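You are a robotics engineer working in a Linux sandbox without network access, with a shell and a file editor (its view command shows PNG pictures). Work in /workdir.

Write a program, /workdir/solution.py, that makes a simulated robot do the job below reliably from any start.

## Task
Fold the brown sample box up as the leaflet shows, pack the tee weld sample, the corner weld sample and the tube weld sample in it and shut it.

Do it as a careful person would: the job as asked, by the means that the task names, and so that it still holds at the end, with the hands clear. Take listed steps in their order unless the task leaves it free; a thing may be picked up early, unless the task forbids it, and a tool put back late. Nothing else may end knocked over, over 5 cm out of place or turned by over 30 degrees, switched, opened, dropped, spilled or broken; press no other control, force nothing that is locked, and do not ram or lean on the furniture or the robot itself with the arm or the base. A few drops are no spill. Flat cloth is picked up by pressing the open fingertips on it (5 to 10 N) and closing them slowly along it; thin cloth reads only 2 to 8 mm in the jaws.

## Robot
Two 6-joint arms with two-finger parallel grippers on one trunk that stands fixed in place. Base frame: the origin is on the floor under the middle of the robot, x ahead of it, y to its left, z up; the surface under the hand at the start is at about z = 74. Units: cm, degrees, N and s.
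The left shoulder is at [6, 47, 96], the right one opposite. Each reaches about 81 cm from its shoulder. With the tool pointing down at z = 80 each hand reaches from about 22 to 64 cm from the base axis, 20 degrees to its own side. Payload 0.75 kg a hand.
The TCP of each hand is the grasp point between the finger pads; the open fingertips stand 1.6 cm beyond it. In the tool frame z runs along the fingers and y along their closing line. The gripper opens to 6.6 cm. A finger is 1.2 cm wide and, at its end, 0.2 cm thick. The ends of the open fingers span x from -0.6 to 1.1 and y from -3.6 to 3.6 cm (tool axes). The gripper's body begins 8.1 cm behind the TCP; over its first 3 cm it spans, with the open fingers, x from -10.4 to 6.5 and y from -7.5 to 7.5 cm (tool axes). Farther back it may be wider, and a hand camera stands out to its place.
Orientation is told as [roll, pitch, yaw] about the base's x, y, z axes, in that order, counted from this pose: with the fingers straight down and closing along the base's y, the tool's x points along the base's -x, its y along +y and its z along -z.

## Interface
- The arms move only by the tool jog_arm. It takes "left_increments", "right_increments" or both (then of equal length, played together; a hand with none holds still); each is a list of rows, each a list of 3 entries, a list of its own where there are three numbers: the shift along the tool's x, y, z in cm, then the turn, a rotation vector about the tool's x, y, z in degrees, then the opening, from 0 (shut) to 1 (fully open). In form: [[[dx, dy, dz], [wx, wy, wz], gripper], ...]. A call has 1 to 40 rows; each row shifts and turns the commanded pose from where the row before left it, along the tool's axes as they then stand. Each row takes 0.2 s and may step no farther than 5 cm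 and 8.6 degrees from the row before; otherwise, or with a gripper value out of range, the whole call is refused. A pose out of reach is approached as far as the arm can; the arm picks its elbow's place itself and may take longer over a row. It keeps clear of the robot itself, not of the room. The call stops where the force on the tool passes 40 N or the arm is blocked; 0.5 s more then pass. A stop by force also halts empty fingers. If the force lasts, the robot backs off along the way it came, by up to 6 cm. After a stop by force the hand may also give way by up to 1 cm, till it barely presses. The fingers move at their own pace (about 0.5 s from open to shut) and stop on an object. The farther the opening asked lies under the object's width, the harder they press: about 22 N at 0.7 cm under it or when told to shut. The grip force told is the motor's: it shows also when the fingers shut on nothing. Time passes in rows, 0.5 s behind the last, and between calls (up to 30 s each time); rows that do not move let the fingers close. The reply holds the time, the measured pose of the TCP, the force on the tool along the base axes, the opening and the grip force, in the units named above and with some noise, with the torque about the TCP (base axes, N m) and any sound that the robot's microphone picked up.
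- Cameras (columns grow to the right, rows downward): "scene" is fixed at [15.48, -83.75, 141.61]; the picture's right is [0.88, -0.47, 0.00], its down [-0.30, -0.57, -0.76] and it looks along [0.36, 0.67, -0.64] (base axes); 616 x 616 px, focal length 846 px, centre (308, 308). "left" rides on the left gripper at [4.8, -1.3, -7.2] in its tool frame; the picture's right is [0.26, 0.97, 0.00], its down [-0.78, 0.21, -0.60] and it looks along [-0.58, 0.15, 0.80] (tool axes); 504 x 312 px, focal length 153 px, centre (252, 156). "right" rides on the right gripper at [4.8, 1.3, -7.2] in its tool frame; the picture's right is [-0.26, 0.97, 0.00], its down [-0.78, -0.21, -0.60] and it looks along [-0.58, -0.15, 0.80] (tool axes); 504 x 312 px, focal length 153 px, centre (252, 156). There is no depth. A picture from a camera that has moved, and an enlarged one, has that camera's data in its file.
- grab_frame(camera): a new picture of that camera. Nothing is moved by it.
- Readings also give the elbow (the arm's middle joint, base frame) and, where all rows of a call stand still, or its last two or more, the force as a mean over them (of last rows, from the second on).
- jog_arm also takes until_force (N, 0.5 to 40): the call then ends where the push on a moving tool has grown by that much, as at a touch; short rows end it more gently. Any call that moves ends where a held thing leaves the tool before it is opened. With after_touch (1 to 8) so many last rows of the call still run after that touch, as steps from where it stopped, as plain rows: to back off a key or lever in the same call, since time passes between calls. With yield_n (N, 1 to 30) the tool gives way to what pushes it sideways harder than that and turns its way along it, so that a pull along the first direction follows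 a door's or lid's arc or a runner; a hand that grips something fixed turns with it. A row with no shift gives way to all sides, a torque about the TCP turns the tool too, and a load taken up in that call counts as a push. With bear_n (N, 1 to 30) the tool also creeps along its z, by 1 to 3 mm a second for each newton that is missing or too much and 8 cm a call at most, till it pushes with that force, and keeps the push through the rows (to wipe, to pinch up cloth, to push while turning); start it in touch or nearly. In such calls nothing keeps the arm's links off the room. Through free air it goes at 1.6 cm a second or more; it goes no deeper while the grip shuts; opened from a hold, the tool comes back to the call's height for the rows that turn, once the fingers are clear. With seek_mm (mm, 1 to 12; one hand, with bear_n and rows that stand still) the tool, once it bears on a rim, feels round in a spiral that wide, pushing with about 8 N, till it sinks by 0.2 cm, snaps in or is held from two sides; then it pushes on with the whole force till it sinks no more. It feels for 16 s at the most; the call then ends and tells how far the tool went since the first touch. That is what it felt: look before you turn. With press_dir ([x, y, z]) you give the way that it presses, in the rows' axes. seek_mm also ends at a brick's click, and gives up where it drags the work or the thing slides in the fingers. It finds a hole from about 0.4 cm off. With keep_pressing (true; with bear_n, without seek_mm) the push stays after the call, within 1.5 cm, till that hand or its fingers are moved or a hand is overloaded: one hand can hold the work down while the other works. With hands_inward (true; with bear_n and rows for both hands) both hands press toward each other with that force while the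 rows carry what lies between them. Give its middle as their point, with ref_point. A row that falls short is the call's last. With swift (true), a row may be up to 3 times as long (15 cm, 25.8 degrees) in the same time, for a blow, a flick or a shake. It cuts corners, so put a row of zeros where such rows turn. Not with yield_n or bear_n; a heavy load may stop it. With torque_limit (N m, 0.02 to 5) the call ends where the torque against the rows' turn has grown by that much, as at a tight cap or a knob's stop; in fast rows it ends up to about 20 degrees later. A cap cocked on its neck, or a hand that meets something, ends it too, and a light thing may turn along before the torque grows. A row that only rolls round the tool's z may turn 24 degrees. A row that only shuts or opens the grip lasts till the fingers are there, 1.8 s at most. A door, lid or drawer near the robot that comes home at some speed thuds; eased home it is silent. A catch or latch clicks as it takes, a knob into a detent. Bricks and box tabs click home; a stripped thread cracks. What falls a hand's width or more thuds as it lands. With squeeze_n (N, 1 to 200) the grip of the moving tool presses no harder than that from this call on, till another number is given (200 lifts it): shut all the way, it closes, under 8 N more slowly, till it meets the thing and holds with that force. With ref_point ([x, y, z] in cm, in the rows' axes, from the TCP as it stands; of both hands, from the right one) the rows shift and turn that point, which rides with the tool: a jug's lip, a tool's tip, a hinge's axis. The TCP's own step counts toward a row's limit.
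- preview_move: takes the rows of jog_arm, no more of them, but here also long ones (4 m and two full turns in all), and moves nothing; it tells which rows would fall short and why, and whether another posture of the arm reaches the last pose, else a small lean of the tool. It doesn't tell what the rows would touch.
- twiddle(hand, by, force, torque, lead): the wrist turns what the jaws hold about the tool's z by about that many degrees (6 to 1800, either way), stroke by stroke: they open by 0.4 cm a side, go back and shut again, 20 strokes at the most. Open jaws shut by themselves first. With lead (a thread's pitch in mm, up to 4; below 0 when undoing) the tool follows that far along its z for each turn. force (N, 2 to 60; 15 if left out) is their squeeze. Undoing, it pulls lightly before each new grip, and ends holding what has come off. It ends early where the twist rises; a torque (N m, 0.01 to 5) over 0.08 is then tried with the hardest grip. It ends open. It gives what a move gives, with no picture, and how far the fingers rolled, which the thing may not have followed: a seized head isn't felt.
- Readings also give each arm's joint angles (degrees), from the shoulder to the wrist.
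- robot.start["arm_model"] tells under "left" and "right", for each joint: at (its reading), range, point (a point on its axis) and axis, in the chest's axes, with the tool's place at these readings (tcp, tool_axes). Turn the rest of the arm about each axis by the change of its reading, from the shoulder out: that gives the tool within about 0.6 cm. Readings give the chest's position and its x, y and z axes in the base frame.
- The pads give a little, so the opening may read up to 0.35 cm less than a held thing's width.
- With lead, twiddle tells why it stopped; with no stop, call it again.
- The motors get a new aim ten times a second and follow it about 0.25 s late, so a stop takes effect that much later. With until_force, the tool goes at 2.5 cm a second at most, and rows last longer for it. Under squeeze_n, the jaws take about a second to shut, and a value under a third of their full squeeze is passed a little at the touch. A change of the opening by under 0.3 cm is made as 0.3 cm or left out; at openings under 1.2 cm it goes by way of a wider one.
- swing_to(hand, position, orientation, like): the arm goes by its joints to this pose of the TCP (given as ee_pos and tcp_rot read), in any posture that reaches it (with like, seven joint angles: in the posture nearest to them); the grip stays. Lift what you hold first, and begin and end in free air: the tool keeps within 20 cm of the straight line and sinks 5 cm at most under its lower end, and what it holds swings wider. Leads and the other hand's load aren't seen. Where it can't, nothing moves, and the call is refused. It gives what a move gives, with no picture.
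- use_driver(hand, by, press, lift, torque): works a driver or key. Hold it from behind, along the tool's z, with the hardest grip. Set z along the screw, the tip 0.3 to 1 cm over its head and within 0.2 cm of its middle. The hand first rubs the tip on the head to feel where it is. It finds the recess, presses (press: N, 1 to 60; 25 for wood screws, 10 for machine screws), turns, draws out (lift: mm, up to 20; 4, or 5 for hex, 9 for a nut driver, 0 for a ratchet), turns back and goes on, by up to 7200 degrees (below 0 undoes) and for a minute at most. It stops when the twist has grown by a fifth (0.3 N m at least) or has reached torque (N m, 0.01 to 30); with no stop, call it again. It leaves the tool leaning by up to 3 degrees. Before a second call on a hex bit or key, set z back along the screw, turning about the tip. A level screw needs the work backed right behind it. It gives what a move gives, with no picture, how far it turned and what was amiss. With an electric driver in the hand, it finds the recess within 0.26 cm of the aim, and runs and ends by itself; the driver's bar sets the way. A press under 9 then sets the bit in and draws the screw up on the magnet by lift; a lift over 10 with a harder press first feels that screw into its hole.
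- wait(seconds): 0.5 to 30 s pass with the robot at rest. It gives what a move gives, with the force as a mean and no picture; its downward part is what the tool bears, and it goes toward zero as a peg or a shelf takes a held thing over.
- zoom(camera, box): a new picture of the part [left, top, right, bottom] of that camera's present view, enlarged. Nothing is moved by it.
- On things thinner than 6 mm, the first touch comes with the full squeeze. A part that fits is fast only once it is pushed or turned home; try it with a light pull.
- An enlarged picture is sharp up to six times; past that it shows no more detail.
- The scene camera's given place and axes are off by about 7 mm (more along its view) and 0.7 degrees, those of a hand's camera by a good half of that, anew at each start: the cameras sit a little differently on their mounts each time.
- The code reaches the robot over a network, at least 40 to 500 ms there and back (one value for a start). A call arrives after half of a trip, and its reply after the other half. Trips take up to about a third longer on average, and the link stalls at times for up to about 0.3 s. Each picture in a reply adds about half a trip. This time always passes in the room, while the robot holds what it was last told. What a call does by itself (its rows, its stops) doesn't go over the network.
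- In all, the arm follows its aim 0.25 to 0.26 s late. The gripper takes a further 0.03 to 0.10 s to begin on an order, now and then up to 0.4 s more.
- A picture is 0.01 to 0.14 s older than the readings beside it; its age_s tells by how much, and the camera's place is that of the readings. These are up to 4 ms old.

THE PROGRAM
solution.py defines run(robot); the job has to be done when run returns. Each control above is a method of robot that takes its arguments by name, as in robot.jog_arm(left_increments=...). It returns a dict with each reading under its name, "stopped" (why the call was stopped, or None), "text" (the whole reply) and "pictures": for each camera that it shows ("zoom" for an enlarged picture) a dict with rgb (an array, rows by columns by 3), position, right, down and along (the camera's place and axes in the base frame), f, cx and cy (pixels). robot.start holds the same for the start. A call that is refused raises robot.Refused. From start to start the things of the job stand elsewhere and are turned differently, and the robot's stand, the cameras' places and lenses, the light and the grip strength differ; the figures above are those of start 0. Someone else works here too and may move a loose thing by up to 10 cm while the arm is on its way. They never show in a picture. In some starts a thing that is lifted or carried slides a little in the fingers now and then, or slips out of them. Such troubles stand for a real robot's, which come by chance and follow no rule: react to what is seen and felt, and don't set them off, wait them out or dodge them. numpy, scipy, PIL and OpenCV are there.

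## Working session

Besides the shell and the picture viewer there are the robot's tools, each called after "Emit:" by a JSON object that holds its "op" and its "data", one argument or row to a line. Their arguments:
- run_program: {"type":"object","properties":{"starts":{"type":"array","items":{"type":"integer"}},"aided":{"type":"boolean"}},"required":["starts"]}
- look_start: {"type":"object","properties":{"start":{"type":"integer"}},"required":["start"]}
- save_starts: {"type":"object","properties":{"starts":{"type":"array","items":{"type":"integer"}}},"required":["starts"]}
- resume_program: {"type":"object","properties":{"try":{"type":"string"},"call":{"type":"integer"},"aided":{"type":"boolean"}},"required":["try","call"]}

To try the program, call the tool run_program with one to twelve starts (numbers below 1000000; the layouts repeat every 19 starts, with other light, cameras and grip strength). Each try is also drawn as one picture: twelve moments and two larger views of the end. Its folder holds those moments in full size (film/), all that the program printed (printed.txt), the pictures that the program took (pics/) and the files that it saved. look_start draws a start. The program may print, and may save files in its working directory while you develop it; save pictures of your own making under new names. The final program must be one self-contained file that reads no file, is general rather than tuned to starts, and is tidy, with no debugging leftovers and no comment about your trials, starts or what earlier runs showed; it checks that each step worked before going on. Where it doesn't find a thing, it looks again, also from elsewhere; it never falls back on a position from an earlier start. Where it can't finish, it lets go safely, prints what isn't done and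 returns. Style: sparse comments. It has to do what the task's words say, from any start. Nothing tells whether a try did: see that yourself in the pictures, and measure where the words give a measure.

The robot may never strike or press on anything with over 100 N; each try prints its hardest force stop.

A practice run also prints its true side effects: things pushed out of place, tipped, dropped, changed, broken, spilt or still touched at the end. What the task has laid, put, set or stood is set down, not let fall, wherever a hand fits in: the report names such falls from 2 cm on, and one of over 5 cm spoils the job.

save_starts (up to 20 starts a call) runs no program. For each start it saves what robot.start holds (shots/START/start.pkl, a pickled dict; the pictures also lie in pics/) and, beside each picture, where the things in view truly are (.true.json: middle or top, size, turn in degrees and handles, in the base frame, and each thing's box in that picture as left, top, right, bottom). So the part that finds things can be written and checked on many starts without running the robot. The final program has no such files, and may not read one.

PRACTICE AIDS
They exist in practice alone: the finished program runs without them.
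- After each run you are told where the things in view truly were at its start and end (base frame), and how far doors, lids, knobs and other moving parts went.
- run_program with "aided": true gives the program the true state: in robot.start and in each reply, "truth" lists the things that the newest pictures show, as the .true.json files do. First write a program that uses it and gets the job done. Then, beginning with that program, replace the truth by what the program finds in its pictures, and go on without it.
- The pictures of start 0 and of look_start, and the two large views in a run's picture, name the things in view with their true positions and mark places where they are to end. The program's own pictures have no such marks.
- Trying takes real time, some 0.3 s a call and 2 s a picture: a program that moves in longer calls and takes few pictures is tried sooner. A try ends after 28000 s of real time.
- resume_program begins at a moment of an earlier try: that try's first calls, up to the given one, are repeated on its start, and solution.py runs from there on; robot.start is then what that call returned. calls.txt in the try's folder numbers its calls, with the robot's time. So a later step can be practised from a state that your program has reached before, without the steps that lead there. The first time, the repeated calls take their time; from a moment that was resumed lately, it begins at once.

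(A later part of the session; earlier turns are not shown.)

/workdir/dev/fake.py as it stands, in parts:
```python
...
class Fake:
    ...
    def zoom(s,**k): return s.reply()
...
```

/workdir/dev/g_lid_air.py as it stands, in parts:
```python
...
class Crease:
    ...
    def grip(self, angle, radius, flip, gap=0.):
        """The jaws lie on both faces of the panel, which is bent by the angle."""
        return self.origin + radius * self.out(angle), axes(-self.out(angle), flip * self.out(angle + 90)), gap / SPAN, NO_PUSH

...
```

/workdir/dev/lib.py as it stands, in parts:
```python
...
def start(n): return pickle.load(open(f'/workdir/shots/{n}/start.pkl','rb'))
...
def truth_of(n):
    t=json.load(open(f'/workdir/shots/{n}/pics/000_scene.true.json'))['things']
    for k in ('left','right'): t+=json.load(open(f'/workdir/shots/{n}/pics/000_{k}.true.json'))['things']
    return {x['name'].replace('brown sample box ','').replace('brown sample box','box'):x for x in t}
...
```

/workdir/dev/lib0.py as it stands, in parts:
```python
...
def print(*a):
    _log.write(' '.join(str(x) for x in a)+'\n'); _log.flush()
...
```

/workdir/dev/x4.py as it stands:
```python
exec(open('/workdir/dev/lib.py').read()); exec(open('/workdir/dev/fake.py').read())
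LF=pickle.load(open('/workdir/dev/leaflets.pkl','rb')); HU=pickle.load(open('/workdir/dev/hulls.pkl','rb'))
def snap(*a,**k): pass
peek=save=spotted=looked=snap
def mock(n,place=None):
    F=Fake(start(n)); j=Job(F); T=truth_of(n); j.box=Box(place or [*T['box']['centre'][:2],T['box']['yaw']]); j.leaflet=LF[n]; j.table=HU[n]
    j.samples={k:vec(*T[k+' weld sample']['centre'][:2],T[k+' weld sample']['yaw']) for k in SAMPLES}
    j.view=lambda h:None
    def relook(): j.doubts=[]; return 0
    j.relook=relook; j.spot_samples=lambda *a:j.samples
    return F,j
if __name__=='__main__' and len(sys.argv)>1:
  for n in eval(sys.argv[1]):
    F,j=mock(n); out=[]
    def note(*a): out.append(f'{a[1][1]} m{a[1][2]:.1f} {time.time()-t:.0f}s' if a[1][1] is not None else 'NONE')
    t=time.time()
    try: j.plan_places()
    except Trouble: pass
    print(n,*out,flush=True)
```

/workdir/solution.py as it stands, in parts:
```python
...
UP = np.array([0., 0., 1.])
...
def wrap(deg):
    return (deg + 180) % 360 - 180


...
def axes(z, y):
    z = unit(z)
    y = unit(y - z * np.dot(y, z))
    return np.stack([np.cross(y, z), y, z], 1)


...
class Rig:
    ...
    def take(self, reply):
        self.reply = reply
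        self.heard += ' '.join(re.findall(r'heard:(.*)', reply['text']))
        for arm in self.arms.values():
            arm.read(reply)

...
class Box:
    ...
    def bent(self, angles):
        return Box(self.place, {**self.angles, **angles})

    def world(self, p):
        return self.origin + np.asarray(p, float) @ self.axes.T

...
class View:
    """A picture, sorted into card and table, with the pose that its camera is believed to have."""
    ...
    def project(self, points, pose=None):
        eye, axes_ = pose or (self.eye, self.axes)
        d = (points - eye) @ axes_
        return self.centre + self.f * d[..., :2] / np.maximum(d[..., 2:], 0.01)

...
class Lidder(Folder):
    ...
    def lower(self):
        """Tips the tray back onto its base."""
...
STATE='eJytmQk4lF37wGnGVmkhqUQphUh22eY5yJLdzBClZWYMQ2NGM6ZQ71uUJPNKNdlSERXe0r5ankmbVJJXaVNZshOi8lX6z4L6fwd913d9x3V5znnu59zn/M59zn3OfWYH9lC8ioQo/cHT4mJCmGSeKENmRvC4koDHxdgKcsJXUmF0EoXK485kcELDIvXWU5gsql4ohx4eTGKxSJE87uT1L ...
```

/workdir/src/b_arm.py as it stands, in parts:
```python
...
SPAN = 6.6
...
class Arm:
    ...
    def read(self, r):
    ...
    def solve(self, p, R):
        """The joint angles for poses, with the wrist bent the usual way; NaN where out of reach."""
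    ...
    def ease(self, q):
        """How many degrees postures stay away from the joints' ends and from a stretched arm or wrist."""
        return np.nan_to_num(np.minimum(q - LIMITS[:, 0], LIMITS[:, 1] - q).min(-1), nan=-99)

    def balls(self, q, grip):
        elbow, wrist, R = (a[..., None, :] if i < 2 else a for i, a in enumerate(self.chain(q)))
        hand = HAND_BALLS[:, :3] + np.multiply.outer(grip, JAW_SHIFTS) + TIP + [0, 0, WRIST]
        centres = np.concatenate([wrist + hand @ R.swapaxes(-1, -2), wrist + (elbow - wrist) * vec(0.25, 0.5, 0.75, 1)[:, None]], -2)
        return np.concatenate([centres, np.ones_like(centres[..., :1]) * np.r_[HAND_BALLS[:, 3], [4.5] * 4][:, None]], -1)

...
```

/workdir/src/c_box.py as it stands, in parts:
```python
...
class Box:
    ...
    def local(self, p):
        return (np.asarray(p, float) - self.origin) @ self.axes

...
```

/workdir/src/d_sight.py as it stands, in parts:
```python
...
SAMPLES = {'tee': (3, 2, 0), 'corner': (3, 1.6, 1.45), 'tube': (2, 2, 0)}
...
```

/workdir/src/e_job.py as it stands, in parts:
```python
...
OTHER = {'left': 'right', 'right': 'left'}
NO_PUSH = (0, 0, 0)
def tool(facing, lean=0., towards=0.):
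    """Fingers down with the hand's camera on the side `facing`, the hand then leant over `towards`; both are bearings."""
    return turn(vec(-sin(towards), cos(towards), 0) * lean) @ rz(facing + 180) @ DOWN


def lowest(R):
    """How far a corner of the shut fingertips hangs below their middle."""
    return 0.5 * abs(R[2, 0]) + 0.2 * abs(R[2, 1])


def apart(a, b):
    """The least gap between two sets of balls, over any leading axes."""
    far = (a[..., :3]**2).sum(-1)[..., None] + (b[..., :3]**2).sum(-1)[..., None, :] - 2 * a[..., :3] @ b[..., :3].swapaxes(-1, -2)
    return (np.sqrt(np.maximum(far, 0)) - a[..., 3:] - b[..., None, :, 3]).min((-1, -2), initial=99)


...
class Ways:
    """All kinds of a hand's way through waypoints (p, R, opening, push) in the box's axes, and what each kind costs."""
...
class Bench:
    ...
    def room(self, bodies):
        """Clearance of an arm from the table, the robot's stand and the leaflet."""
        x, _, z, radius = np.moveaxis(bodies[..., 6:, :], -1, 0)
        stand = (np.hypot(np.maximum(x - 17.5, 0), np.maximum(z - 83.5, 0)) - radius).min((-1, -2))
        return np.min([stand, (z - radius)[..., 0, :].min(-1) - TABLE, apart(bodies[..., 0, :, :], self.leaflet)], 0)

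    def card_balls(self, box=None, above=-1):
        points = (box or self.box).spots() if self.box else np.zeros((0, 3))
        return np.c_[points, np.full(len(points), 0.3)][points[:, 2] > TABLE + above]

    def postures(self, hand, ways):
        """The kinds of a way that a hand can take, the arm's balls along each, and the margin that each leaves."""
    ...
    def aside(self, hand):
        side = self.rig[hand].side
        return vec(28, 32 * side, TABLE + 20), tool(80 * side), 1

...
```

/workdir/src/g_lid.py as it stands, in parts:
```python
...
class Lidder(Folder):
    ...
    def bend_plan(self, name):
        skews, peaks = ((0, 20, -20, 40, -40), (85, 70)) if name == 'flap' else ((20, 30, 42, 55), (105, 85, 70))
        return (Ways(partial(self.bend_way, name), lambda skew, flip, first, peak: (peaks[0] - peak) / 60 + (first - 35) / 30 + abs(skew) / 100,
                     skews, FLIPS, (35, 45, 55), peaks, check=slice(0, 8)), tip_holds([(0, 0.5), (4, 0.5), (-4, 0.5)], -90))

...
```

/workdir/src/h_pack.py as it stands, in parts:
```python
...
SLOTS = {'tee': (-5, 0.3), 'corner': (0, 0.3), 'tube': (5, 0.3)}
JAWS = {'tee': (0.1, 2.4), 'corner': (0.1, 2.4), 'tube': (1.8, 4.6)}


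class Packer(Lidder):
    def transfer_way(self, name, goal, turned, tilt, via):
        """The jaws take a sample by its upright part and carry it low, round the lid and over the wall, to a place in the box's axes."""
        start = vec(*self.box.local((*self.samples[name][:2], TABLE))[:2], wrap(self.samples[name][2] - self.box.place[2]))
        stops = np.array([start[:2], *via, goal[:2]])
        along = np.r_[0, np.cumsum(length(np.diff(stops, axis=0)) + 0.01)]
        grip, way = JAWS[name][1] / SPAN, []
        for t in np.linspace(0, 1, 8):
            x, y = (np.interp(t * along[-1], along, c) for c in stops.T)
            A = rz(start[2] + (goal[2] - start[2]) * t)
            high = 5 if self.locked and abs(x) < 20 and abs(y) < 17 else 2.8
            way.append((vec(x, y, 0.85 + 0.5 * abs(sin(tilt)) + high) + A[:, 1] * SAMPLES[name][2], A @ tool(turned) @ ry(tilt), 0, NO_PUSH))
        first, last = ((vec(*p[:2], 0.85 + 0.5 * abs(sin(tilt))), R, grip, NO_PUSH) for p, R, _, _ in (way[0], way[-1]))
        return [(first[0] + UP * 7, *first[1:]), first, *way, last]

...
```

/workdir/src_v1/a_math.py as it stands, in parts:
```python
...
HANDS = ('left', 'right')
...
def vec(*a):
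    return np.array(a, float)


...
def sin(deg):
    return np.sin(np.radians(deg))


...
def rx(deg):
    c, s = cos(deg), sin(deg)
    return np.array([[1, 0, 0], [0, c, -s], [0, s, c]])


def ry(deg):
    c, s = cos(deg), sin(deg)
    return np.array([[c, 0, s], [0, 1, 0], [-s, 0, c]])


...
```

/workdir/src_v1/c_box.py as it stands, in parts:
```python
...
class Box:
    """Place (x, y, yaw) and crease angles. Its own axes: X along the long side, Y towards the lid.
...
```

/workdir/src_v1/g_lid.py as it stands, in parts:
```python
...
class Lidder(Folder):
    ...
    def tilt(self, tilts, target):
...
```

```bash
cd /workdir && python3 - <<'E'
exec(open('dev/lib.py').read())
T=truth_of(8); b=Box([*T['box']['centre'][:2],T['box']['yaw']])
for k,v in T.items(): print(k, {a:b_ for a,b_ in v.items() if a not in('name','box')} if k in ('box','left side','tee weld sample','lid') else '', b.local(v['centre']) if 'centre' in v else '')
E
tail -30 runs/077_start8/printed.txt
```

```text
box {'centre': [36.2, -3.8, 74.1], 'size': [18.3, 11.3, 0.3], 'yaw': -35.0, 'tilt': 0, 'foot_top_z': [74.0, 74.3]} [0.  0.  0.1]
tee weld sample {'centre': [39.6, 24.8, 75.0], 'size': [6.0, 4.0, 2.0], 'yaw': -35.0, 'tilt': 0, 'foot_top_z': [74.0, 76.0]} [-13.62  25.38   1.  ]
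inside  
corner weld sample  [-23.89  12.33   1.  ]
tube weld sample  [29.85  3.57  1.  ]
right front ear  [10.97 -7.82  0.1 ]
right side  [11.04 -0.08  0.1 ]
wall top  [-0.16 -9.88  0.1 ]
front wall  [-0.13 -7.66  0.1 ]
inner wall  [ -0.14 -12.18   0.1 ]
right back ear  [11.09  7.52  0.1 ]
left lid wing  [-10.05  15.06   0.1 ]
left back ear  [-11.08   7.63   0.1 ]
back wall  [-0.01  7.68  0.1 ]
left front ear  [-11.2   -7.72   0.1 ]
left side {'centre': [27.1, 2.7, 74.1], 'moves': 'turns', 'axis': [0.58, 0.82, 0.0], 'pivot': [28.7, 1.5, 74.1], 'now': 0.0, 'shut_open': [90.0, 0.0]} [-11.18   0.1    0.1 ]
```

```bash
cd /workdir && cat > dev/dbg.py <<'E'
import pickle, base64, zlib, time, traceback
np.set_printoptions(precision=2,suppress=True,linewidth=200)
_log=open('log.txt','w'); _G={'spy':None,'v':None}
def note(*a):
    _log.write(' '.join(str(round(float(x),2)) if isinstance(x,(float,np.floating)) else str(x) for x in a).replace('np.float64','').replace('\n',' ')+'\n'); _log.flush()
def tparse(r):
    t=r.get('truth',[]); t=t['things'] if isinstance(t,dict) else t
    return {x['name'].replace('brown sample box ','').replace('brown sample box','box'):x for x in t}
SHORT={'left side':('ls',('side',-1)),'right side':('rs',('side',1)),'left front ear':('lfe',('front ear',-1)),'right front ear':('rfe',('front ear',1)),'left back ear':('lbe',('back ear',-1)),'right back ear':('rbe',('back ear',1)),'front wall':('fw','front'),'wall top':('wt','top'),'inner wall':('iw','inner'),'back wall':('bw','back'),'lid':('lid','lid'),'left lid wing':('lw',('wing',-1)),'right lid wing':('rw',('wing',1)),'lid flap':('fl','flap')}
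def angs(j,T,box=None):
    box=box or j.box; out=[]
    for k,(s,n) in SHORT.items():
        e=box.angles[n]+(box.angles['base'] if n=='back' else 0); t=T[k]['now'] if k in T else None
        if n in j.locked and (t is None or abs(t-e)<15) or j.locked and 'ear' in k and (t is None or abs(t-e)<15): continue
        if abs(e)>1 or t is not None and abs(t)>1: out.append(f"{s}={e:.0f}"+(f"/{t:.0f}" if t is not None else ''))
    if box.angles['base']>1: out.append(f"base={box.angles['base']:.0f}")
    out.append(str(box.place.round(1)))
    if 'box' in T: d=box.place-[*T['box']['centre'][:2],T['box']['yaw']]; d[2]=wrap(d[2]); out.append('err'+str(d.round(1))+(f" TILT {T['box']['tilt']}" if T['box']['tilt'] else ''))
    return ' '.join(out)
class Spy:
    def __init__(s,robot,n=0): s._r=robot; s.n=n; s.start=robot.start; s.Refused=robot.Refused; s.clock=0; s.T={}; s.aided='truth' in robot.start; _G['spy']=s; s.t0=time.time()
    def __getattr__(s,k):
        f=getattr(s._r,k)
        def g(**kw):
            r=f(**kw); s.n+=1; s.clock=r.get('clock',s.clock)
            if k in('jog_arm','wait'): s.T={}
            else: s.T.update(tparse(r))
            for l in r['text'].split('\n'):
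                if any(w in l.lower() for w in ('click','thud','sound','heard','crack')): note('  SOUND',l[:150])
            if k=='jog_arm':
                if r['stopped']: note('  STOP',s.n,r['stopped'][:120])
                for l in r['text'].split('\n'):
                    if any(w in l for w in ('short','clear','reach','itself')): note('  TEXT',s.n,l[:200])
            return r
        return g
def stamp(j): return f'#{j.robot.n} t={j.robot.clock:.0f}'
def snap(j,p=(0,0,2),half=18,tag='',*vals):
    if not j.box: return
    v=_G['v']; P=j.box.world(p); u,w=v.project(P); s=half*v.f/((P-v.eye)@v.axes[:,2])
    s=min(s,307); u=np.clip(u,s,616-s); w=np.clip(w,s,616-s)
    j.robot.zoom(camera='scene',box=[int(u-s),int(w-s),int(u+s),int(w+s)]); note('  snap',stamp(j),tag,*vals,angs(j,j.robot.T))
def peek(j,tag,*vals):
    if j.robot.aided: snap(j,(0,2,2),18,tag,*vals)
    else: note('  peek',stamp(j),tag,*vals)
def looked(j,views,box,matched,missed,wide): note('  look',stamp(j),'WIDE'*wide,f'{matched}/{missed}',angs(j,j.robot.T,box))
def spotted(j,views,found):
    T=j.robot.T; out=[]
    for k,p in found.items():
        t=T.get(k+' weld sample'); out.append(f'{k} {p.round(1)}'+(' err'+str((p-[*t['centre'][:2],t['yaw']]).round(1)) if t else ''))
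    note('  spotted',stamp(j),*out)
def _plain(o):
    if isinstance(o,dict): return {k:_plain(v) for k,v in o.items()}
    if isinstance(o,list): return [_plain(v) for v in o]
    if isinstance(o,tuple): return tuple(_plain(v) for v in o)
    if type(o).__name__ in ('Box','Arm'): return ('@',type(o).__name__,_plain(o.__dict__))
    return o
def _rich(o):
    if isinstance(o,dict): return {k:_rich(v) for k,v in o.items()}
    if isinstance(o,list): return [_rich(v) for v in o]
    if isinstance(o,tuple) and len(o)==3 and isinstance(o[0],str) and o[0]=='@':
        x=globals()[o[1]].__new__(globals()[o[1]]); x.__dict__.update(_rich(o[2])); return x
    if isinstance(o,tuple): return tuple(_rich(v) for v in o)
    return o
class Enough(Exception): pass
def save(j,name):
    d={k:v for k,v in j.__dict__.items() if k not in('robot','rig','sightings','rng')}
    pickle.dump(dict(job=_plain(d),arms=_plain(j.rig.arms),n=j.robot.n,scene=_G['pic'],stage=_G['stage']),open(f'ck_{name}.pkl','wb'))
    note('CHECKPOINT',name,stamp(j),f'real {time.time()-j.robot.t0:.0f}')
    if name==UNTIL: raise Enough
def run(robot):
    if STATE is None:
        j=Job(Spy(robot)); _G['pic']={**robot.start['pictures']['scene'],'rgb':np.zeros((4,4,3),np.uint8)}; first=0
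    else:
        d=pickle.loads(zlib.decompress(base64.b64decode(STATE))); j=Job.__new__(Job); j.__dict__.update(_rich(d['job'])); j.robot=Spy(robot,d['n']); j.rng=np.random.default_rng(0); j.sightings=[]; j.surveyed=[]
        j.rig=Rig.__new__(Rig); j.rig.robot=j.robot; j.rig.arms=_rich(d['arms']); j.rig.heard=''; j.rig.carrying=None; j.rig.take(robot.start); _G['pic']=d['scene']; first=d['stage']
    _G['v']=View(_G['pic'])
    try:
        for i,(name,stage) in list(enumerate(STAGES.items()))[first:]:
            _G['stage']=i; stage(j); _G['stage']=i+1; save(j,stage.__name__)
        note('DONE',stamp(j))
    except Enough: pass
    except Trouble as e:
        note('GAVE UP',e); snap(j)
    except Exception:
        note('CRASH',traceback.format_exc()[-900:])
E
cat > dev/mk.sh <<'E'
#!/bin/sh
# mk.sh [UNTIL] [checkpoint.pkl] [extra.py]
cd /workdir; cat src/*.py dev/dbg.py $3 > solution.py
python3 - "$1" "$2" >> solution.py <<'EOP'
import sys,base64,zlib,pickle
print('UNTIL=%r'%sys.argv[1])
if sys.argv[2]:
    b=open(sys.argv[2],'rb').read(); print('STATE=%r'%base64.b64encode(zlib.compress(b)).decode()); print('resume at call',pickle.loads(b)['n'],file=sys.stderr)
else: print('STATE=None')
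EOP
python3 -m py_compile solution.py
E
cat > dev/log.sh <<'E'
#!/bin/sh
# log.sh N [grep pattern]: the logs of the last N runs
cd /workdir; for d in $(ls -d runs/* | tail -${1:-1}); do echo "== $d"; grep -E "${2:-.}" $d/log.txt | cut -c1-${W:-260}; done
E
cat > dev/x6.py <<'E'
# whole job on the kinematic stand-in
import sys
args=sys.argv[1:]; sys.argv=sys.argv[:1]
exec(open('/workdir/dev/x4.py').read())
for n in eval(args[0]):
    F,j=mock(n); out=[]; t=time.time()
    def note(*a):
        if a[0].startswith('TROUBLE'): out.append(str(a[1:]))
        if len(args)>1: print(*a)
    def roll(orig=j.roll_front):
        orig(); j.box,j.locked=j.box.bent(TRAY),list(TRAY)
    j.roll_front=roll
    j.take_stock=lambda n:None; j.find_things=lambda:None; table_sides=lambda v:j.table
    try:
        for name,st in STAGES.items(): st(j); L=np.array(F.log); out.append(f'{F.clock:.0f}:{L.min(0)[1:].round(0).astype(int)}'); F.log=[]
    except Trouble as e: out.append('GAVE UP '+str(e))
    print(n,f'{time.time()-t:.0f}s',*out,flush=True)
E
python3 dev/x6.py "[8]" v 2>&1 | cut -c1-250 | tail -70
```

```text
place (np.float64(1.8274697110846165), array([ 37.5,  -5. , -42. ]), np.float64(1.8274697110846165))
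place (np.float64(1.3939084732686737), array([ 40.5,  -2. , -42. ]), 2)
place (np.float64(2.0), array([ 38.,   0., -36.]), 2)
place (np.float64(1.6420112432419884), array([ 32.5,  -7.5, -36. ]), np.float64(1.9450570066076516))
place (np.float64(2.0), array([ 35.,  -1., -33.]), 2)
Traceback (most recent call last):
  File "/workdir/dev/x6.py", line 15, in <module>
    for name,st in STAGES.items(): st(j); L=np.array(F.log); out.append(f'{F.clock:.0f}:{L.min(0)[1:].round(0).astype(int)}'); F.log=[]
                                   ~~^^^
  File "/workdir/src/i_all.py", line 85, in prepare
    self.clear_the_way()
    ~~~~~~~~~~~~~~~~~~^^
  File "/workdir/src/i_all.py", line 69, in clear_the_way
    stops = [self.box.place, *self.drag_stops(self.places['ears']), *self.places.values()]
                              ~~~~~~~~~~~~~~~^^^^^^^^^^^^^^^^^^^^^
  File "/workdir/src/f_fold.py", line 256, in drag_stops
    for boxes in ([self.box, goal], [self.box, *turning, goal])[length(ends[1] - ends[0]) > 10:]:
                 ~~~~~~~~~~~~~~~~~~~~~~~~~~~~~~~~~~~~~~~~~~~~~~^^^^^^^^^^^^^^^^^^^^^^^^^^^^^^^^^
TypeError: slice indices must be integers or None or have an __index__ method
```

```bash
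cd /workdir && sed -i 's/\[length(ends\[1\] - ends\[0\]) > 10:\]/[int(length(ends[1] - ends[0]) > 10):]/' src/f_fold.py && python3 dev/x6.py "[8]" v 2>&1 | cut -c1-250 | tail -70
```

```text
place (np.float64(1.8274697110846165), array([ 37.5,  -5. , -42. ]), np.float64(1.8274697110846165))
place (np.float64(1.3939084732686737), array([ 40.5,  -2. , -42. ]), 2)
place (np.float64(2.0), array([ 38.,   0., -36.]), 2)
place (np.float64(1.6420112432419884), array([ 32.5,  -7.5, -36. ]), np.float64(1.9450570066076516))
place (np.float64(2.0), array([ 35.,  -1., -33.]), 2)
STEP put the tee sample aside 0
transfer tee ('left', ((np.float64(-20.287440781336993), np.float64(23.3944383677776), np.float64(0.0)), 180, 0, []))
  gap 0.0
TROUBLE put the tee sample aside the tee sample is not in the jaws
STEP put the tee sample aside 1
transfer tee ('left', ((np.float64(-26.186355532310245), np.float64(26.58862132445841), np.float64(0.0)), 180, 0, []))
  gap 0.0
TROUBLE put the tee sample aside the tee sample is not in the jaws
STEP put the tee sample aside 2
transfer tee ('left', ((np.float64(-22.74489691420397), np.float64(21.673709058724462), np.float64(0.0)), 180, 0, []))
  gap 0.0
TROUBLE put the tee sample aside the tee sample is not in the jaws
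STEP put the tee sample aside 3
transfer tee ('left', ((np.float64(-22.74489691420397), np.float64(21.673709058724462), np.float64(0.0)), 180, 0, []))
  gap 0.0
TROUBLE put the tee sample aside the tee sample is not in the jaws
STEP put the tee sample aside 4
transfer tee ('left', ((np.float64(-23.728899399443268), np.float64(28.309350633511546), np.float64(0.0)), 180, 0, []))
  gap 0.0
TROUBLE put the tee sample aside the tee sample is not in the jaws
STEP put the tee sample aside 5
transfer tee ('left', ((np.float64(-20.287440781336993), np.float64(23.3944383677776), np.float64(60.0)), 180, 0, []))
  gap 0.0
TROUBLE put the tee sample aside the tee sample is not in the jaws
8 13s ('put the tee sample aside', Trouble('the tee sample is not in the jaws')) ('put the tee sample aside', Trouble('the tee sample is not in the jaws')) ('put the tee sample aside', Trouble('the tee sample is not in the jaws')) ('put the tee sampl
```

```bash
cd /workdir && sed -i 's/^for n in eval(args\[0\]):/JAWS={k:(-1,v[1]) for k,v in JAWS.items()}\nfor n in eval(args[0]):/' dev/x6.py && python3 dev/x6.py "[8]" v 2>&1 | sed 's/np.float64//g' | grep -v gap | cut -c1-200 | tail -70
```

```text
drag ['left', 'right'] [ 37.5  -5.  -42. ]
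STEP fold a side up 0
share ((2.8971676985946377), 'right', (Plane((9.15), -1, 10),), ((-6, 0), 40, -60, 315))
table -0.5299744288705455 0.9 edge [-1.24 -1.4 ]
drag ['left', 'right'] [ 37.5  -5.  -42. ]
STEP fold a side up 0
share ((1.8274697110846165), 'left', (Plane((-9.15), 1, 0),), ((3, 0), 40, -30, 45))
table -0.786188905064634 0.9 edge [ 2.05 -1.3 ]
drag ['left', 'right'] [ 37.5  -5.  -42. ]
STEP fold an ear in 0
share ((3.0), 'left', (1, 15), ((6, -9), 12, -90, 0))
STEP fold an ear in 0
share ((0.8152816261371951), 'left', (-1, 8), ((6, -9), 12, -90, 0))
STEP fold an ear in 0
share ((3.0), 'right', (-1, 0), ((-6, 12), 12, 30, 0))
STEP fold an ear in 0
share ((3.0), 'right', (1, 15), ((-6, 12), 12, 30, 0))
STEP bring the box within reach 0
drag ['left', 'right'] [ 40.5  -2.  -42. ]
STEP raise the front wall 0
share ((2.2442306463410047), 'right', (Plane((2.0), -1, 0),), ((2, 4), 40, 30, 315))
table -0.9240815888631886 0.9 edge [ 7.15 -1.61]
drag ['left', 'right'] [ 40.5  -2.  -42. ]
STEP lock the front wall 0
share ((2.942122638606328), 'right', (Plane((2.0), -1, -20),), ((2, 4), 40, 30, 315))
STEP raise the back wall 0
share ((2.507518203511794), 'left', (-1, 1, 40), (300, 15, 70, 18))
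share ((3.0), 'right', (0, -1, 0), (90, 15, 70, 18))
STEP fold the wings and the flap 0
share ((3.0), 'left', (30, -1, 55, 105), ((4, 0.5), 12, -60, 315))
STEP fold the wings and the flap 0
share ((2.9941793115022524), 'right', (20, -1, 55, 70), ((0, 0.5), 26, -90, 45))
TROUBLE fold the wings and the flap a hand cannot reach that far
share ((3.0), 'right', (0, -1, 0), (180, 15, -70, 18))
STEP fold the wings and the flap 1
share ((2.553058835244361), 'right', (20, -1, 55, 70), ((-4, 0.5), 12, -90, 0))
TROUBLE fold the wings and the flap a hand cannot reach that far
share ((3.0), 'right', (0, 1, 0), (180, 15, -70, 18))
STEP fold the wings and the flap 2
share ((2.1258272333383026), 'right', (20, 1, 55, 105), ((0, 0.5), 26, -60, 315))
share ((3.0), 'right', (0, -1, 0), (90, 15, 70, 18))
STEP fold the wings and the flap 0
share ((3.0), 'left', (-20, -1, 35, 70), ((4, 0.5), 12, 30, 315))
STEP fold the wings and the flap 0
share ((3.0), 'right', (Plane((-8.77), 1, -20),), (180, 22, 70, 18))
STEP fold the wings and the flap 0
share ((2.9718063453699273), 'right', (Plane((8.77), -1, 20),), (180, 15, -70, 18))
STEP fold the wings and the flap 0
share ((3.0), 'left', (Plane((0.0), 1, -20),), (0, 15, -70, 18))
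STEP set the tray down 0
share ((3.0), 'right', (0, 0, 10, 45), (210, 15, 70, 18))
STEP bring the box within reach 0
share ((3.0), 'right', (0, -1, 0), (90, 15, 70, 18))
STEP pack the tee sample 0
transfer tee ('left', ((-5, 0.3, -90), 180, 0, [(-19, 0)]))
STEP pack the corner sample 0
TROUBLE pack the corner sample no hand can move the corner sample
STEP pack the corner sample 1
TROUBLE pack the corner sample no hand can move the corner sample
STEP pack the corner sample 2
TROUBLE pack the corner sample no hand can move the corner sample
STEP pack the corner sample 3
TROUBLE pack the corner sample no hand can move the corner sample
STEP pack the corner sample 4
TROUBLE pack the corner sample no hand can move the corner sample
STEP pack the corner sample 5
TROUBLE pack the corner sample no hand can move the corner sample
STEP pack the corner sample 6
TROUBLE pack the corner sample no hand can move the corner sample
8 14s 29:[ 6 12 18  6  5] 212:[0 8 5 1 1] 314:[1 9 9 0 3] 348:[ 3 13 21  2 12] ('fold the wings and the flap', Trouble('a hand cannot reach that far')) ('fold the wings and the flap', Trouble('a hand 
```

```bash
cd /workdir && sed -i 's/skews, FLIPS, (35, 45, 55), peaks, check=slice(0, 8))/skews, FLIPS, (35, 45, 55), peaks)/' src/g_lid.py && cat > dev/x7.py <<'E'
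import sys
args=sys.argv[1:]; sys.argv=sys.argv[:1]
exec(open('/workdir/dev/x4.py').read())
F,j=mock(8); j.box=Box((35,-1,-33),{**WALLS,**TRAY,'back':42,'flap':60,('wing',1):95,('wing',-1):95}); j.locked=list(TRAY)
name='corner'; print(j.samples)
goals = [(*SLOTS[name], yaw) for yaw in range(-270, 271, 180)]
vias=[[]] + [[(19 * s, y) for y in ys] for s in SIDES for ys in ([0], [16, 0])]
ways = Ways(partial(j.transfer_way, name), lambda goal, turned, tilt, via: abs(tilt) / 12 + len(via) / 4, goals, range(0, 360, 180), (0, 15, -15, 30, -30, 40, -40), vias)
walls, lid = j.card_balls(above=1), j.card_balls(above=4.6)
for hand in HANDS:
    kinds,bodies,margins=j.postures(hand,ways); print(hand,len(kinds)); other=j.rig[OTHER[hand]]
    for i in range(len(kinds)):
        load = np.c_[j.box.world(ways.p[kinds[i], 2:-2]), np.full(7, 4)]; balls=bodies[i,:,0]
        if len(ways.kinds[kinds[i]][3])<2 and abs(ways.kinds[kinds[i]][2])<20: print(ways.kinds[kinds[i]],vec(margins[i],apart(balls, lid).min(), apart(balls[:, 6:], walls).min(), apart(load, lid), apart(load, j.leaflet),apart(balls, other.balls(other.solve(*j.aside(other.name)[:2]), 1)).min() - 1))
E
python3 dev/x7.py | head -50
```

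```text
{'tee': array([ 39.6,  24.8, -35. ]), 'corner': array([23.7, 20. , 99. ]), 'tube': array([ 62.7, -18. ,  59. ])}
left 0
right 0
```

```bash
cd /workdir && cat >> dev/x7.py <<'E'
arm=j.rig['left']; q=arm.solve(j.box.world(ways.p), j.box.axes@ways.R); e=arm.ease(q)
for i in np.argsort(-e.min(1))[:6]:
    print(ways.kinds[i],e[i].round(0), j.room(arm.bodies(q[i],ways.grip[i])).round(1)); print(q[i,[1,5,-1]].round(0))
for n in range(19):
    T=truth_of(n); print(n,*[f"{k} {T[k+' weld sample']['centre'][:2]} {T[k+' weld sample']['yaw']:.0f}" if k+' weld sample' in T else k+' ?' for k in SAMPLES])
E
python3 dev/x7.py | head -60
```

```text
{'tee': array([ 39.6,  24.8, -35. ]), 'corner': array([23.7, 20. , 99. ]), 'tube': array([ 62.7, -18. ,  59. ])}
left 0
right 0
((0, 0.3, 90), 0, 0, [(-19, 16), (-19, 0)]) [33. 20. 25. 29. 31. 34. 38. 37. 29. 19. 15.] [ 6.8 -0.2  2.6  5.5  4.8  4.4  4.4  5.   7.4 11.3  8.2]
[[-59.  21. 127.   0.  32.  22.]
 [-69.  20. 114.   0.  46.  30.]
 [-60.  53.  61.   0.  65.  63.]]
((0, 0.3, 90), 0, 0, []) [33. 20. 25. 32. 35. 39. 37. 32. 26. 19. 15.] [ 6.8 -0.2  2.6  4.9  5.4  6.1  7.1  8.3  9.7 11.3  8.2]
[[-59.  21. 127.   0.  32.  22.]
 [-60.  26. 103.   0.  51.  39.]
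 [-60.  53.  61.   0.  65.  63.]]
((0, 0.3, 90), 0, 0, [(-19, 0)]) [33. 20. 25. 28. 34. 38. 39. 33. 27. 19. 15.] [ 6.8 -0.2  2.6  2.5  3.9  4.1  4.8  5.8  8.2 11.3  8.2]
[[-59.  21. 127.   0.  32.  22.]
 [-72.  25. 106.   0.  50.  27.]
 [-60.  53.  61.   0.  65.  63.]]
((0, 0.3, 270), 0, 30, [(-19, 16), (-19, 0)]) [40. 31. 35. 36. 32. 31. 29. 26. 23. 20. 14.] [ 5.3 -1.5  1.1  6.5  6.5  6.   6.   9.6 10.  10.   5. ]
[[-65.  37. 102.   9.  70.  11.]
 [-58.  37.  89. -17.  79. -29.]
 [-47.  54.  67. -35.  57. -85.]]
((0, 0.3, 270), 0, 30, [(-19, 0)]) [40. 31. 35. 30. 28. 26. 23. 21. 20. 20. 14.] [ 5.3 -1.5  1.1  1.4  4.   5.6  8.1 10.  10.  10.   5. ]
[[-65.  37. 102.   9.  70.  11.]
 [-61.  42.  79. -19.  83. -33.]
 [-47.  54.  67. -35.  57. -85.]]
((0, 0.3, 270), 0, 30, []) [40. 31. 35. 31. 26. 21. 19. 18. 18. 20. 14.] [ 5.3 -1.5  1.1  5.1  8.6 10.  10.  10.  10.  10.   5. ]
[[-65.  37. 102.   9.  70.  11.]
 [-52.  47.  70. -15.  89. -26.]
 [-47.  54.  67. -35.  57. -85.]]
0 tee [28.5, -13.5] 110 corner [38.0, 8.0] 0 tube [26.1, -36.3] -33
1 tee [42.0, 33.8] -104 corner [32.4, 24.4] 0 tube [49.0, -17.0] 41
2 tee [24.0, 7.6] 24 corner [35.1, 26.5] 74 tube [64.9, -13.8] -152
3 tee [22.3, 22.8] -1 corner [27.9, 33.6] 73 tube [55.1, -1.7] -70
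4 tee [31.3, 31.0] 63 corner [28.4, 18.1] 101 tube [48.2, -16.7] -86
5 tee [26.9, 12.7] -14 corner [32.5, 22.8] 52 tube [54.0, -20.4] -80
6 tee [28.0, 19.1] 24 corner [24.0, 27.9] 164 tube [53.9, -16.9] 83
7 tee [34.2, 21.3] 0 corner [62.2, 21.0] -143 tube [40.5, -18.0] -156
8 tee [39.6, 24.8] -35 corner [23.7, 20.0] 99 tube [62.7, -18.0] 59
9 tee [27.0, -5.0] 18 corner [36.0, 11.4] -135 tube [27.6, -45.2] -143
10 tee [35.9, 34.5] 124 corner [24.6, 31.6] -96 tube [52.8, -5.5] -95
11 tee [35.7, 30.4] 58 corner [25.5, 32.5] -79 tube [52.6, -7.5] 123
12 tee [27.7, 23.3] -3 corner [43.9, 33.5] -1 tube [29.0, -13.8] 9
13 tee [37.4, 15.7] -55 corner [51.5, 9.7] 161 tube [38.7, -29.1] -5
14 tee [52.8, 22.2] 81 corner [34.3, 20.8] 90 tube [44.7, -22.8] 49
15 tee [41.3, 22.4] 65 corner [41.3, 11.2] -83 tube [30.3, -27.7] 121
16 tee [59.3, 14.1] 152 corner [28.6, 19.8] -7 tube [36.2, -28.5] 78
17 tee [35.3, 31.4] -142 corner [29.1, 25.3] -23 tube [61.0, -7.0] 22
18 tee [32.9, 24.6] -150 corner [36.7, 33.1] -38 tube [59.5, -7.3] 172
```

```bash
cd /workdir && python3 - <<'E'
import re
p='src/h_pack.py'; s=open(p).read()
s=s.replace("""        grip, way = JAWS[name][1] / SPAN, []
""","""        R, way = tool(turned) @ ry(tilt[0]) @ rx(tilt[1]), []
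        low = 0.85 + lowest(R)
""").replace("""vec(x, y, 0.85 + 0.5 * abs(sin(tilt)) + high) + A[:, 1] * SAMPLES[name][2], A @ tool(turned) @ ry(tilt), 0, NO_PUSH))""","""vec(x, y, low + high) + A[:, 1] * SAMPLES[name][2], A @ R, 0, NO_PUSH))""").replace("""((vec(*p[:2], 0.85 + 0.5 * abs(sin(tilt))), R, grip, NO_PUSH) for""","""((vec(*p[:2], low), R, JAWS[name][1] / SPAN, NO_PUSH) for""").replace("""abs(tilt) / 12 + len(via) / 4, goals,
                    range(0, 360, 90 if name == 'tube' else 180), (0, 15, -15, 30, -30, 40, -40), vias)""","""abs(tilt[0]) / 14 + abs(tilt[1]) / 8 + len(via) / 4,
                    goals, range(0, 360, 45 if name == 'tube' else 180), GRIP_TILTS, vias)""").replace("""'tube': (1.8, 4.6)}
""","""'tube': (1.8, 4.6)}
GRIP_TILTS = [(a, 0) for a in (0, 15, -15, 28, -28, 40, -40)] + list(product((0, 20, -20), (9, -9)))
""")
open(p,'w').write(s)
p='dev/x6.py'; s=open(p).read()
s=s.replace("    j.roll_front=roll\n","    j.roll_front=roll\n    type(j).anchor=property(lambda s:None,lambda s,v:None)\n")
open(p,'w').write(s)
E
(python3 dev/x6.py "range(0,19,2)" > /tmp/a.txt 2>&1 & python3 dev/x6.py "range(1,19,2)" > /tmp/b.txt 2>&1; wait); sort -n /tmp/a.txt /tmp/b.txt | sed 's/Trouble//g' | cut -c1-600
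```

```text
0 17s 92:[ 4 15 12  5  5] 257:[3 7 5 1 1] 324:[ 3 10 13  0  4] 368:[ 4 11 21  2  8] 485:[ 1 11  8  2  0] 572:[ 3 16 10  8  7] 612:[ 1 16 14  6 11]
1 21s 62:[ 4 13 13  6  6] 228:[ 3 12  5  1  1] 308:[ 2 12  0  0  3] 353:[ 4 11 10  3  8] 470:[ 2 11  6  3  1] 552:[ 3 16 15  8  7] 592:[ 1 16 14  6 11]
2 12s 34:[ 6 17 12  6  6] 199:[3 7 5 1 1] 280:[3 8 4 0 3] 324:[ 4 11 13  2  8] 442:[ 1 11  8  2  0] 524:[ 3 13  4  8  5] 563:[ 1 16 14  6 10]
3 15s 41:[ 4 14 10  5  3] 207:[3 7 5 1 1] 286:[ 4  9 11  0  3] 330:[ 4 11 21  2  8] 447:[ 1 11  8  2  0] 527:[ 3 11 12  6  7] 567:[ 1 16 14  6 11]
4 19s 76:[ 5 12 13  5  5] 243:[3 7 5 1 1] 323:[ 2 12  0  0  3] 368:[ 4 11 10  3  8] 485:[ 1 11  8  2  0] 576:[ 3 12 14  8  7] 616:[ 1 16 14  6 11]
5 20s 61:[ 2 15  8  5  6] 226:[3 7 5 1 1] 307:[ 2 12  0  0  3] 352:[ 4 11 10  3  8] 469:[ 1 11  8  2  0] 550:[ 3 15 14  8  7] 590:[ 1 15 14  6 11]
6 20s 45:[ 4 14 11  5  4] 211:[3 7 5 1 1] 292:[ 2 12  0  0  3] 336:[ 4 11 10  3  8] 454:[ 2 11  6  3  1] 535:[ 3 11 15  7  7] 576:[ 1 16 14  6 11]
7 16s 50:[ 6 15 20  5  6] 212:[ 2 11  4  1  1] 292:[ 4  8 11  0  4] 336:[ 4 11 21  2  8] 453:[ 1 11  8  2  0] ('pack the corner sample', ('no hand can move the corner sample')) ('pack the corner sample', ('no hand can move the corner sample')) ('pack the corner sample', ('no hand can move the corner sample')) ('pack the corner sample', ('no hand can move the corner sample')) ('pack the corner sample', ('no hand can move the corner sample')) ('pack the corner sample', ('no hand can move the corner sample')) ('pack the corner sample', ('no hand can move the corner sample')) GAVE UP could not pac
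8 15s 29:[ 6 12 18  6  5] 194:[3 7 5 1 1] 273:[ 4  9 11  0  3] 317:[ 4 11 21  2  8] 435:[ 1 11  8  2  0] 514:[ 3  7 13  8  5] 554:[ 1 16 14  6 10]
9 22s 89:[ 5  9 11  6  6] 249:[2 6 3 1 1] 316:[ 3 14 14  0  4] 360:[ 4 12 21  3  8] 478:[ 1 11  8  2  0] 562:[ 3 15  9  8  7] 602:[ 1 16 14  6 11]
10 23s 51:[3 5 5 3 6] 211:[2 6 3 0 0] ('bring the box within reach', ('the hands cannot drag the blank')) ('bring the box within reach', ('the hands cannot drag the blank')) ('bring the box within reach', ('the hands cannot drag the blank')) ('bring the box within reach', ('the hands cannot drag the blank')) GAVE UP could not bring the box within reach
11 21s 60:[ 4 14 11  5  5] 225:[3 7 5 1 1] 306:[ 2 12  0  0  3] 350:[ 4 11 10  3  8] 467:[ 2 10  6  2  0] 548:[ 3  9 14  8  7] 588:[ 1 16 14  6 10]
12 15s 43:[ 5 16 13  6  5] 208:[3 7 5 1 1] 275:[ 3 10 13  0  4] 319:[ 4 11 21  2  8] 436:[ 1 11  8  2  0] 517:[ 3 16 14  8  7] 557:[ 1 16 14  6 11]
13 18s 69:[ 4 12 13  5  5] 236:[3 7 5 1 1] 316:[ 4  8 11  0  4] 359:[ 4 11 21  2  8] 477:[ 1 11  8  2  0] 561:[ 3 10 14  8  7] 600:[ 1 16 14  6 11]
14 20s 75:[ 3 12 11  6  5] 237:[ 2 11  4  1  1] 317:[ 4  8 11  0  4] 361:[ 4 11 21  2  8] 478:[ 1 11  8  2  0] 561:[ 3 12 15  8  7] 600:[ 1 16 14  6 11]
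15 19s 81:[ 3  8 13  5  5] 247:[3 7 5 1 1] 326:[ 4  8 11  0  4] 370:[ 4 11 21  2  8] 488:[ 1 11  8  2  0] 571:[ 3 16 15  8  7] 612:[ 1 16 14  6 11]
16 12s 49:[ 6 14 15  5  6] 214:[3 7 5 1 1] 281:[ 3 10 13  0  4] 325:[ 4 11 21  2  8] 442:[ 1 11  8  2  0] 525:[ 3 12 14  8  7] 565:[ 1 16 14  6 11]
17 9s 34:[ 6 16 10  5  2] 203:[3 8 7 1 1] 283:[3 8 8 0 3] 327:[ 4 11 18  2  8] 444:[ 2 10  6  2  0] 527:[ 3 14 12  8  7] 568:[ 1 13 15  6 11]
18 9s 46:[ 2 15  2  6  5] 215:[3 7 5 1 1] 295:[ 4 10  9  0  3] 339:[ 4 11 19  3  8] 457:[ 1 11  8  2  0] 539:[ 3 16 12  8  7] 579:[ 1 16 14  6 11]
```

```bash
cd /workdir && dev/mk.sh
```

```text
(no output)
```

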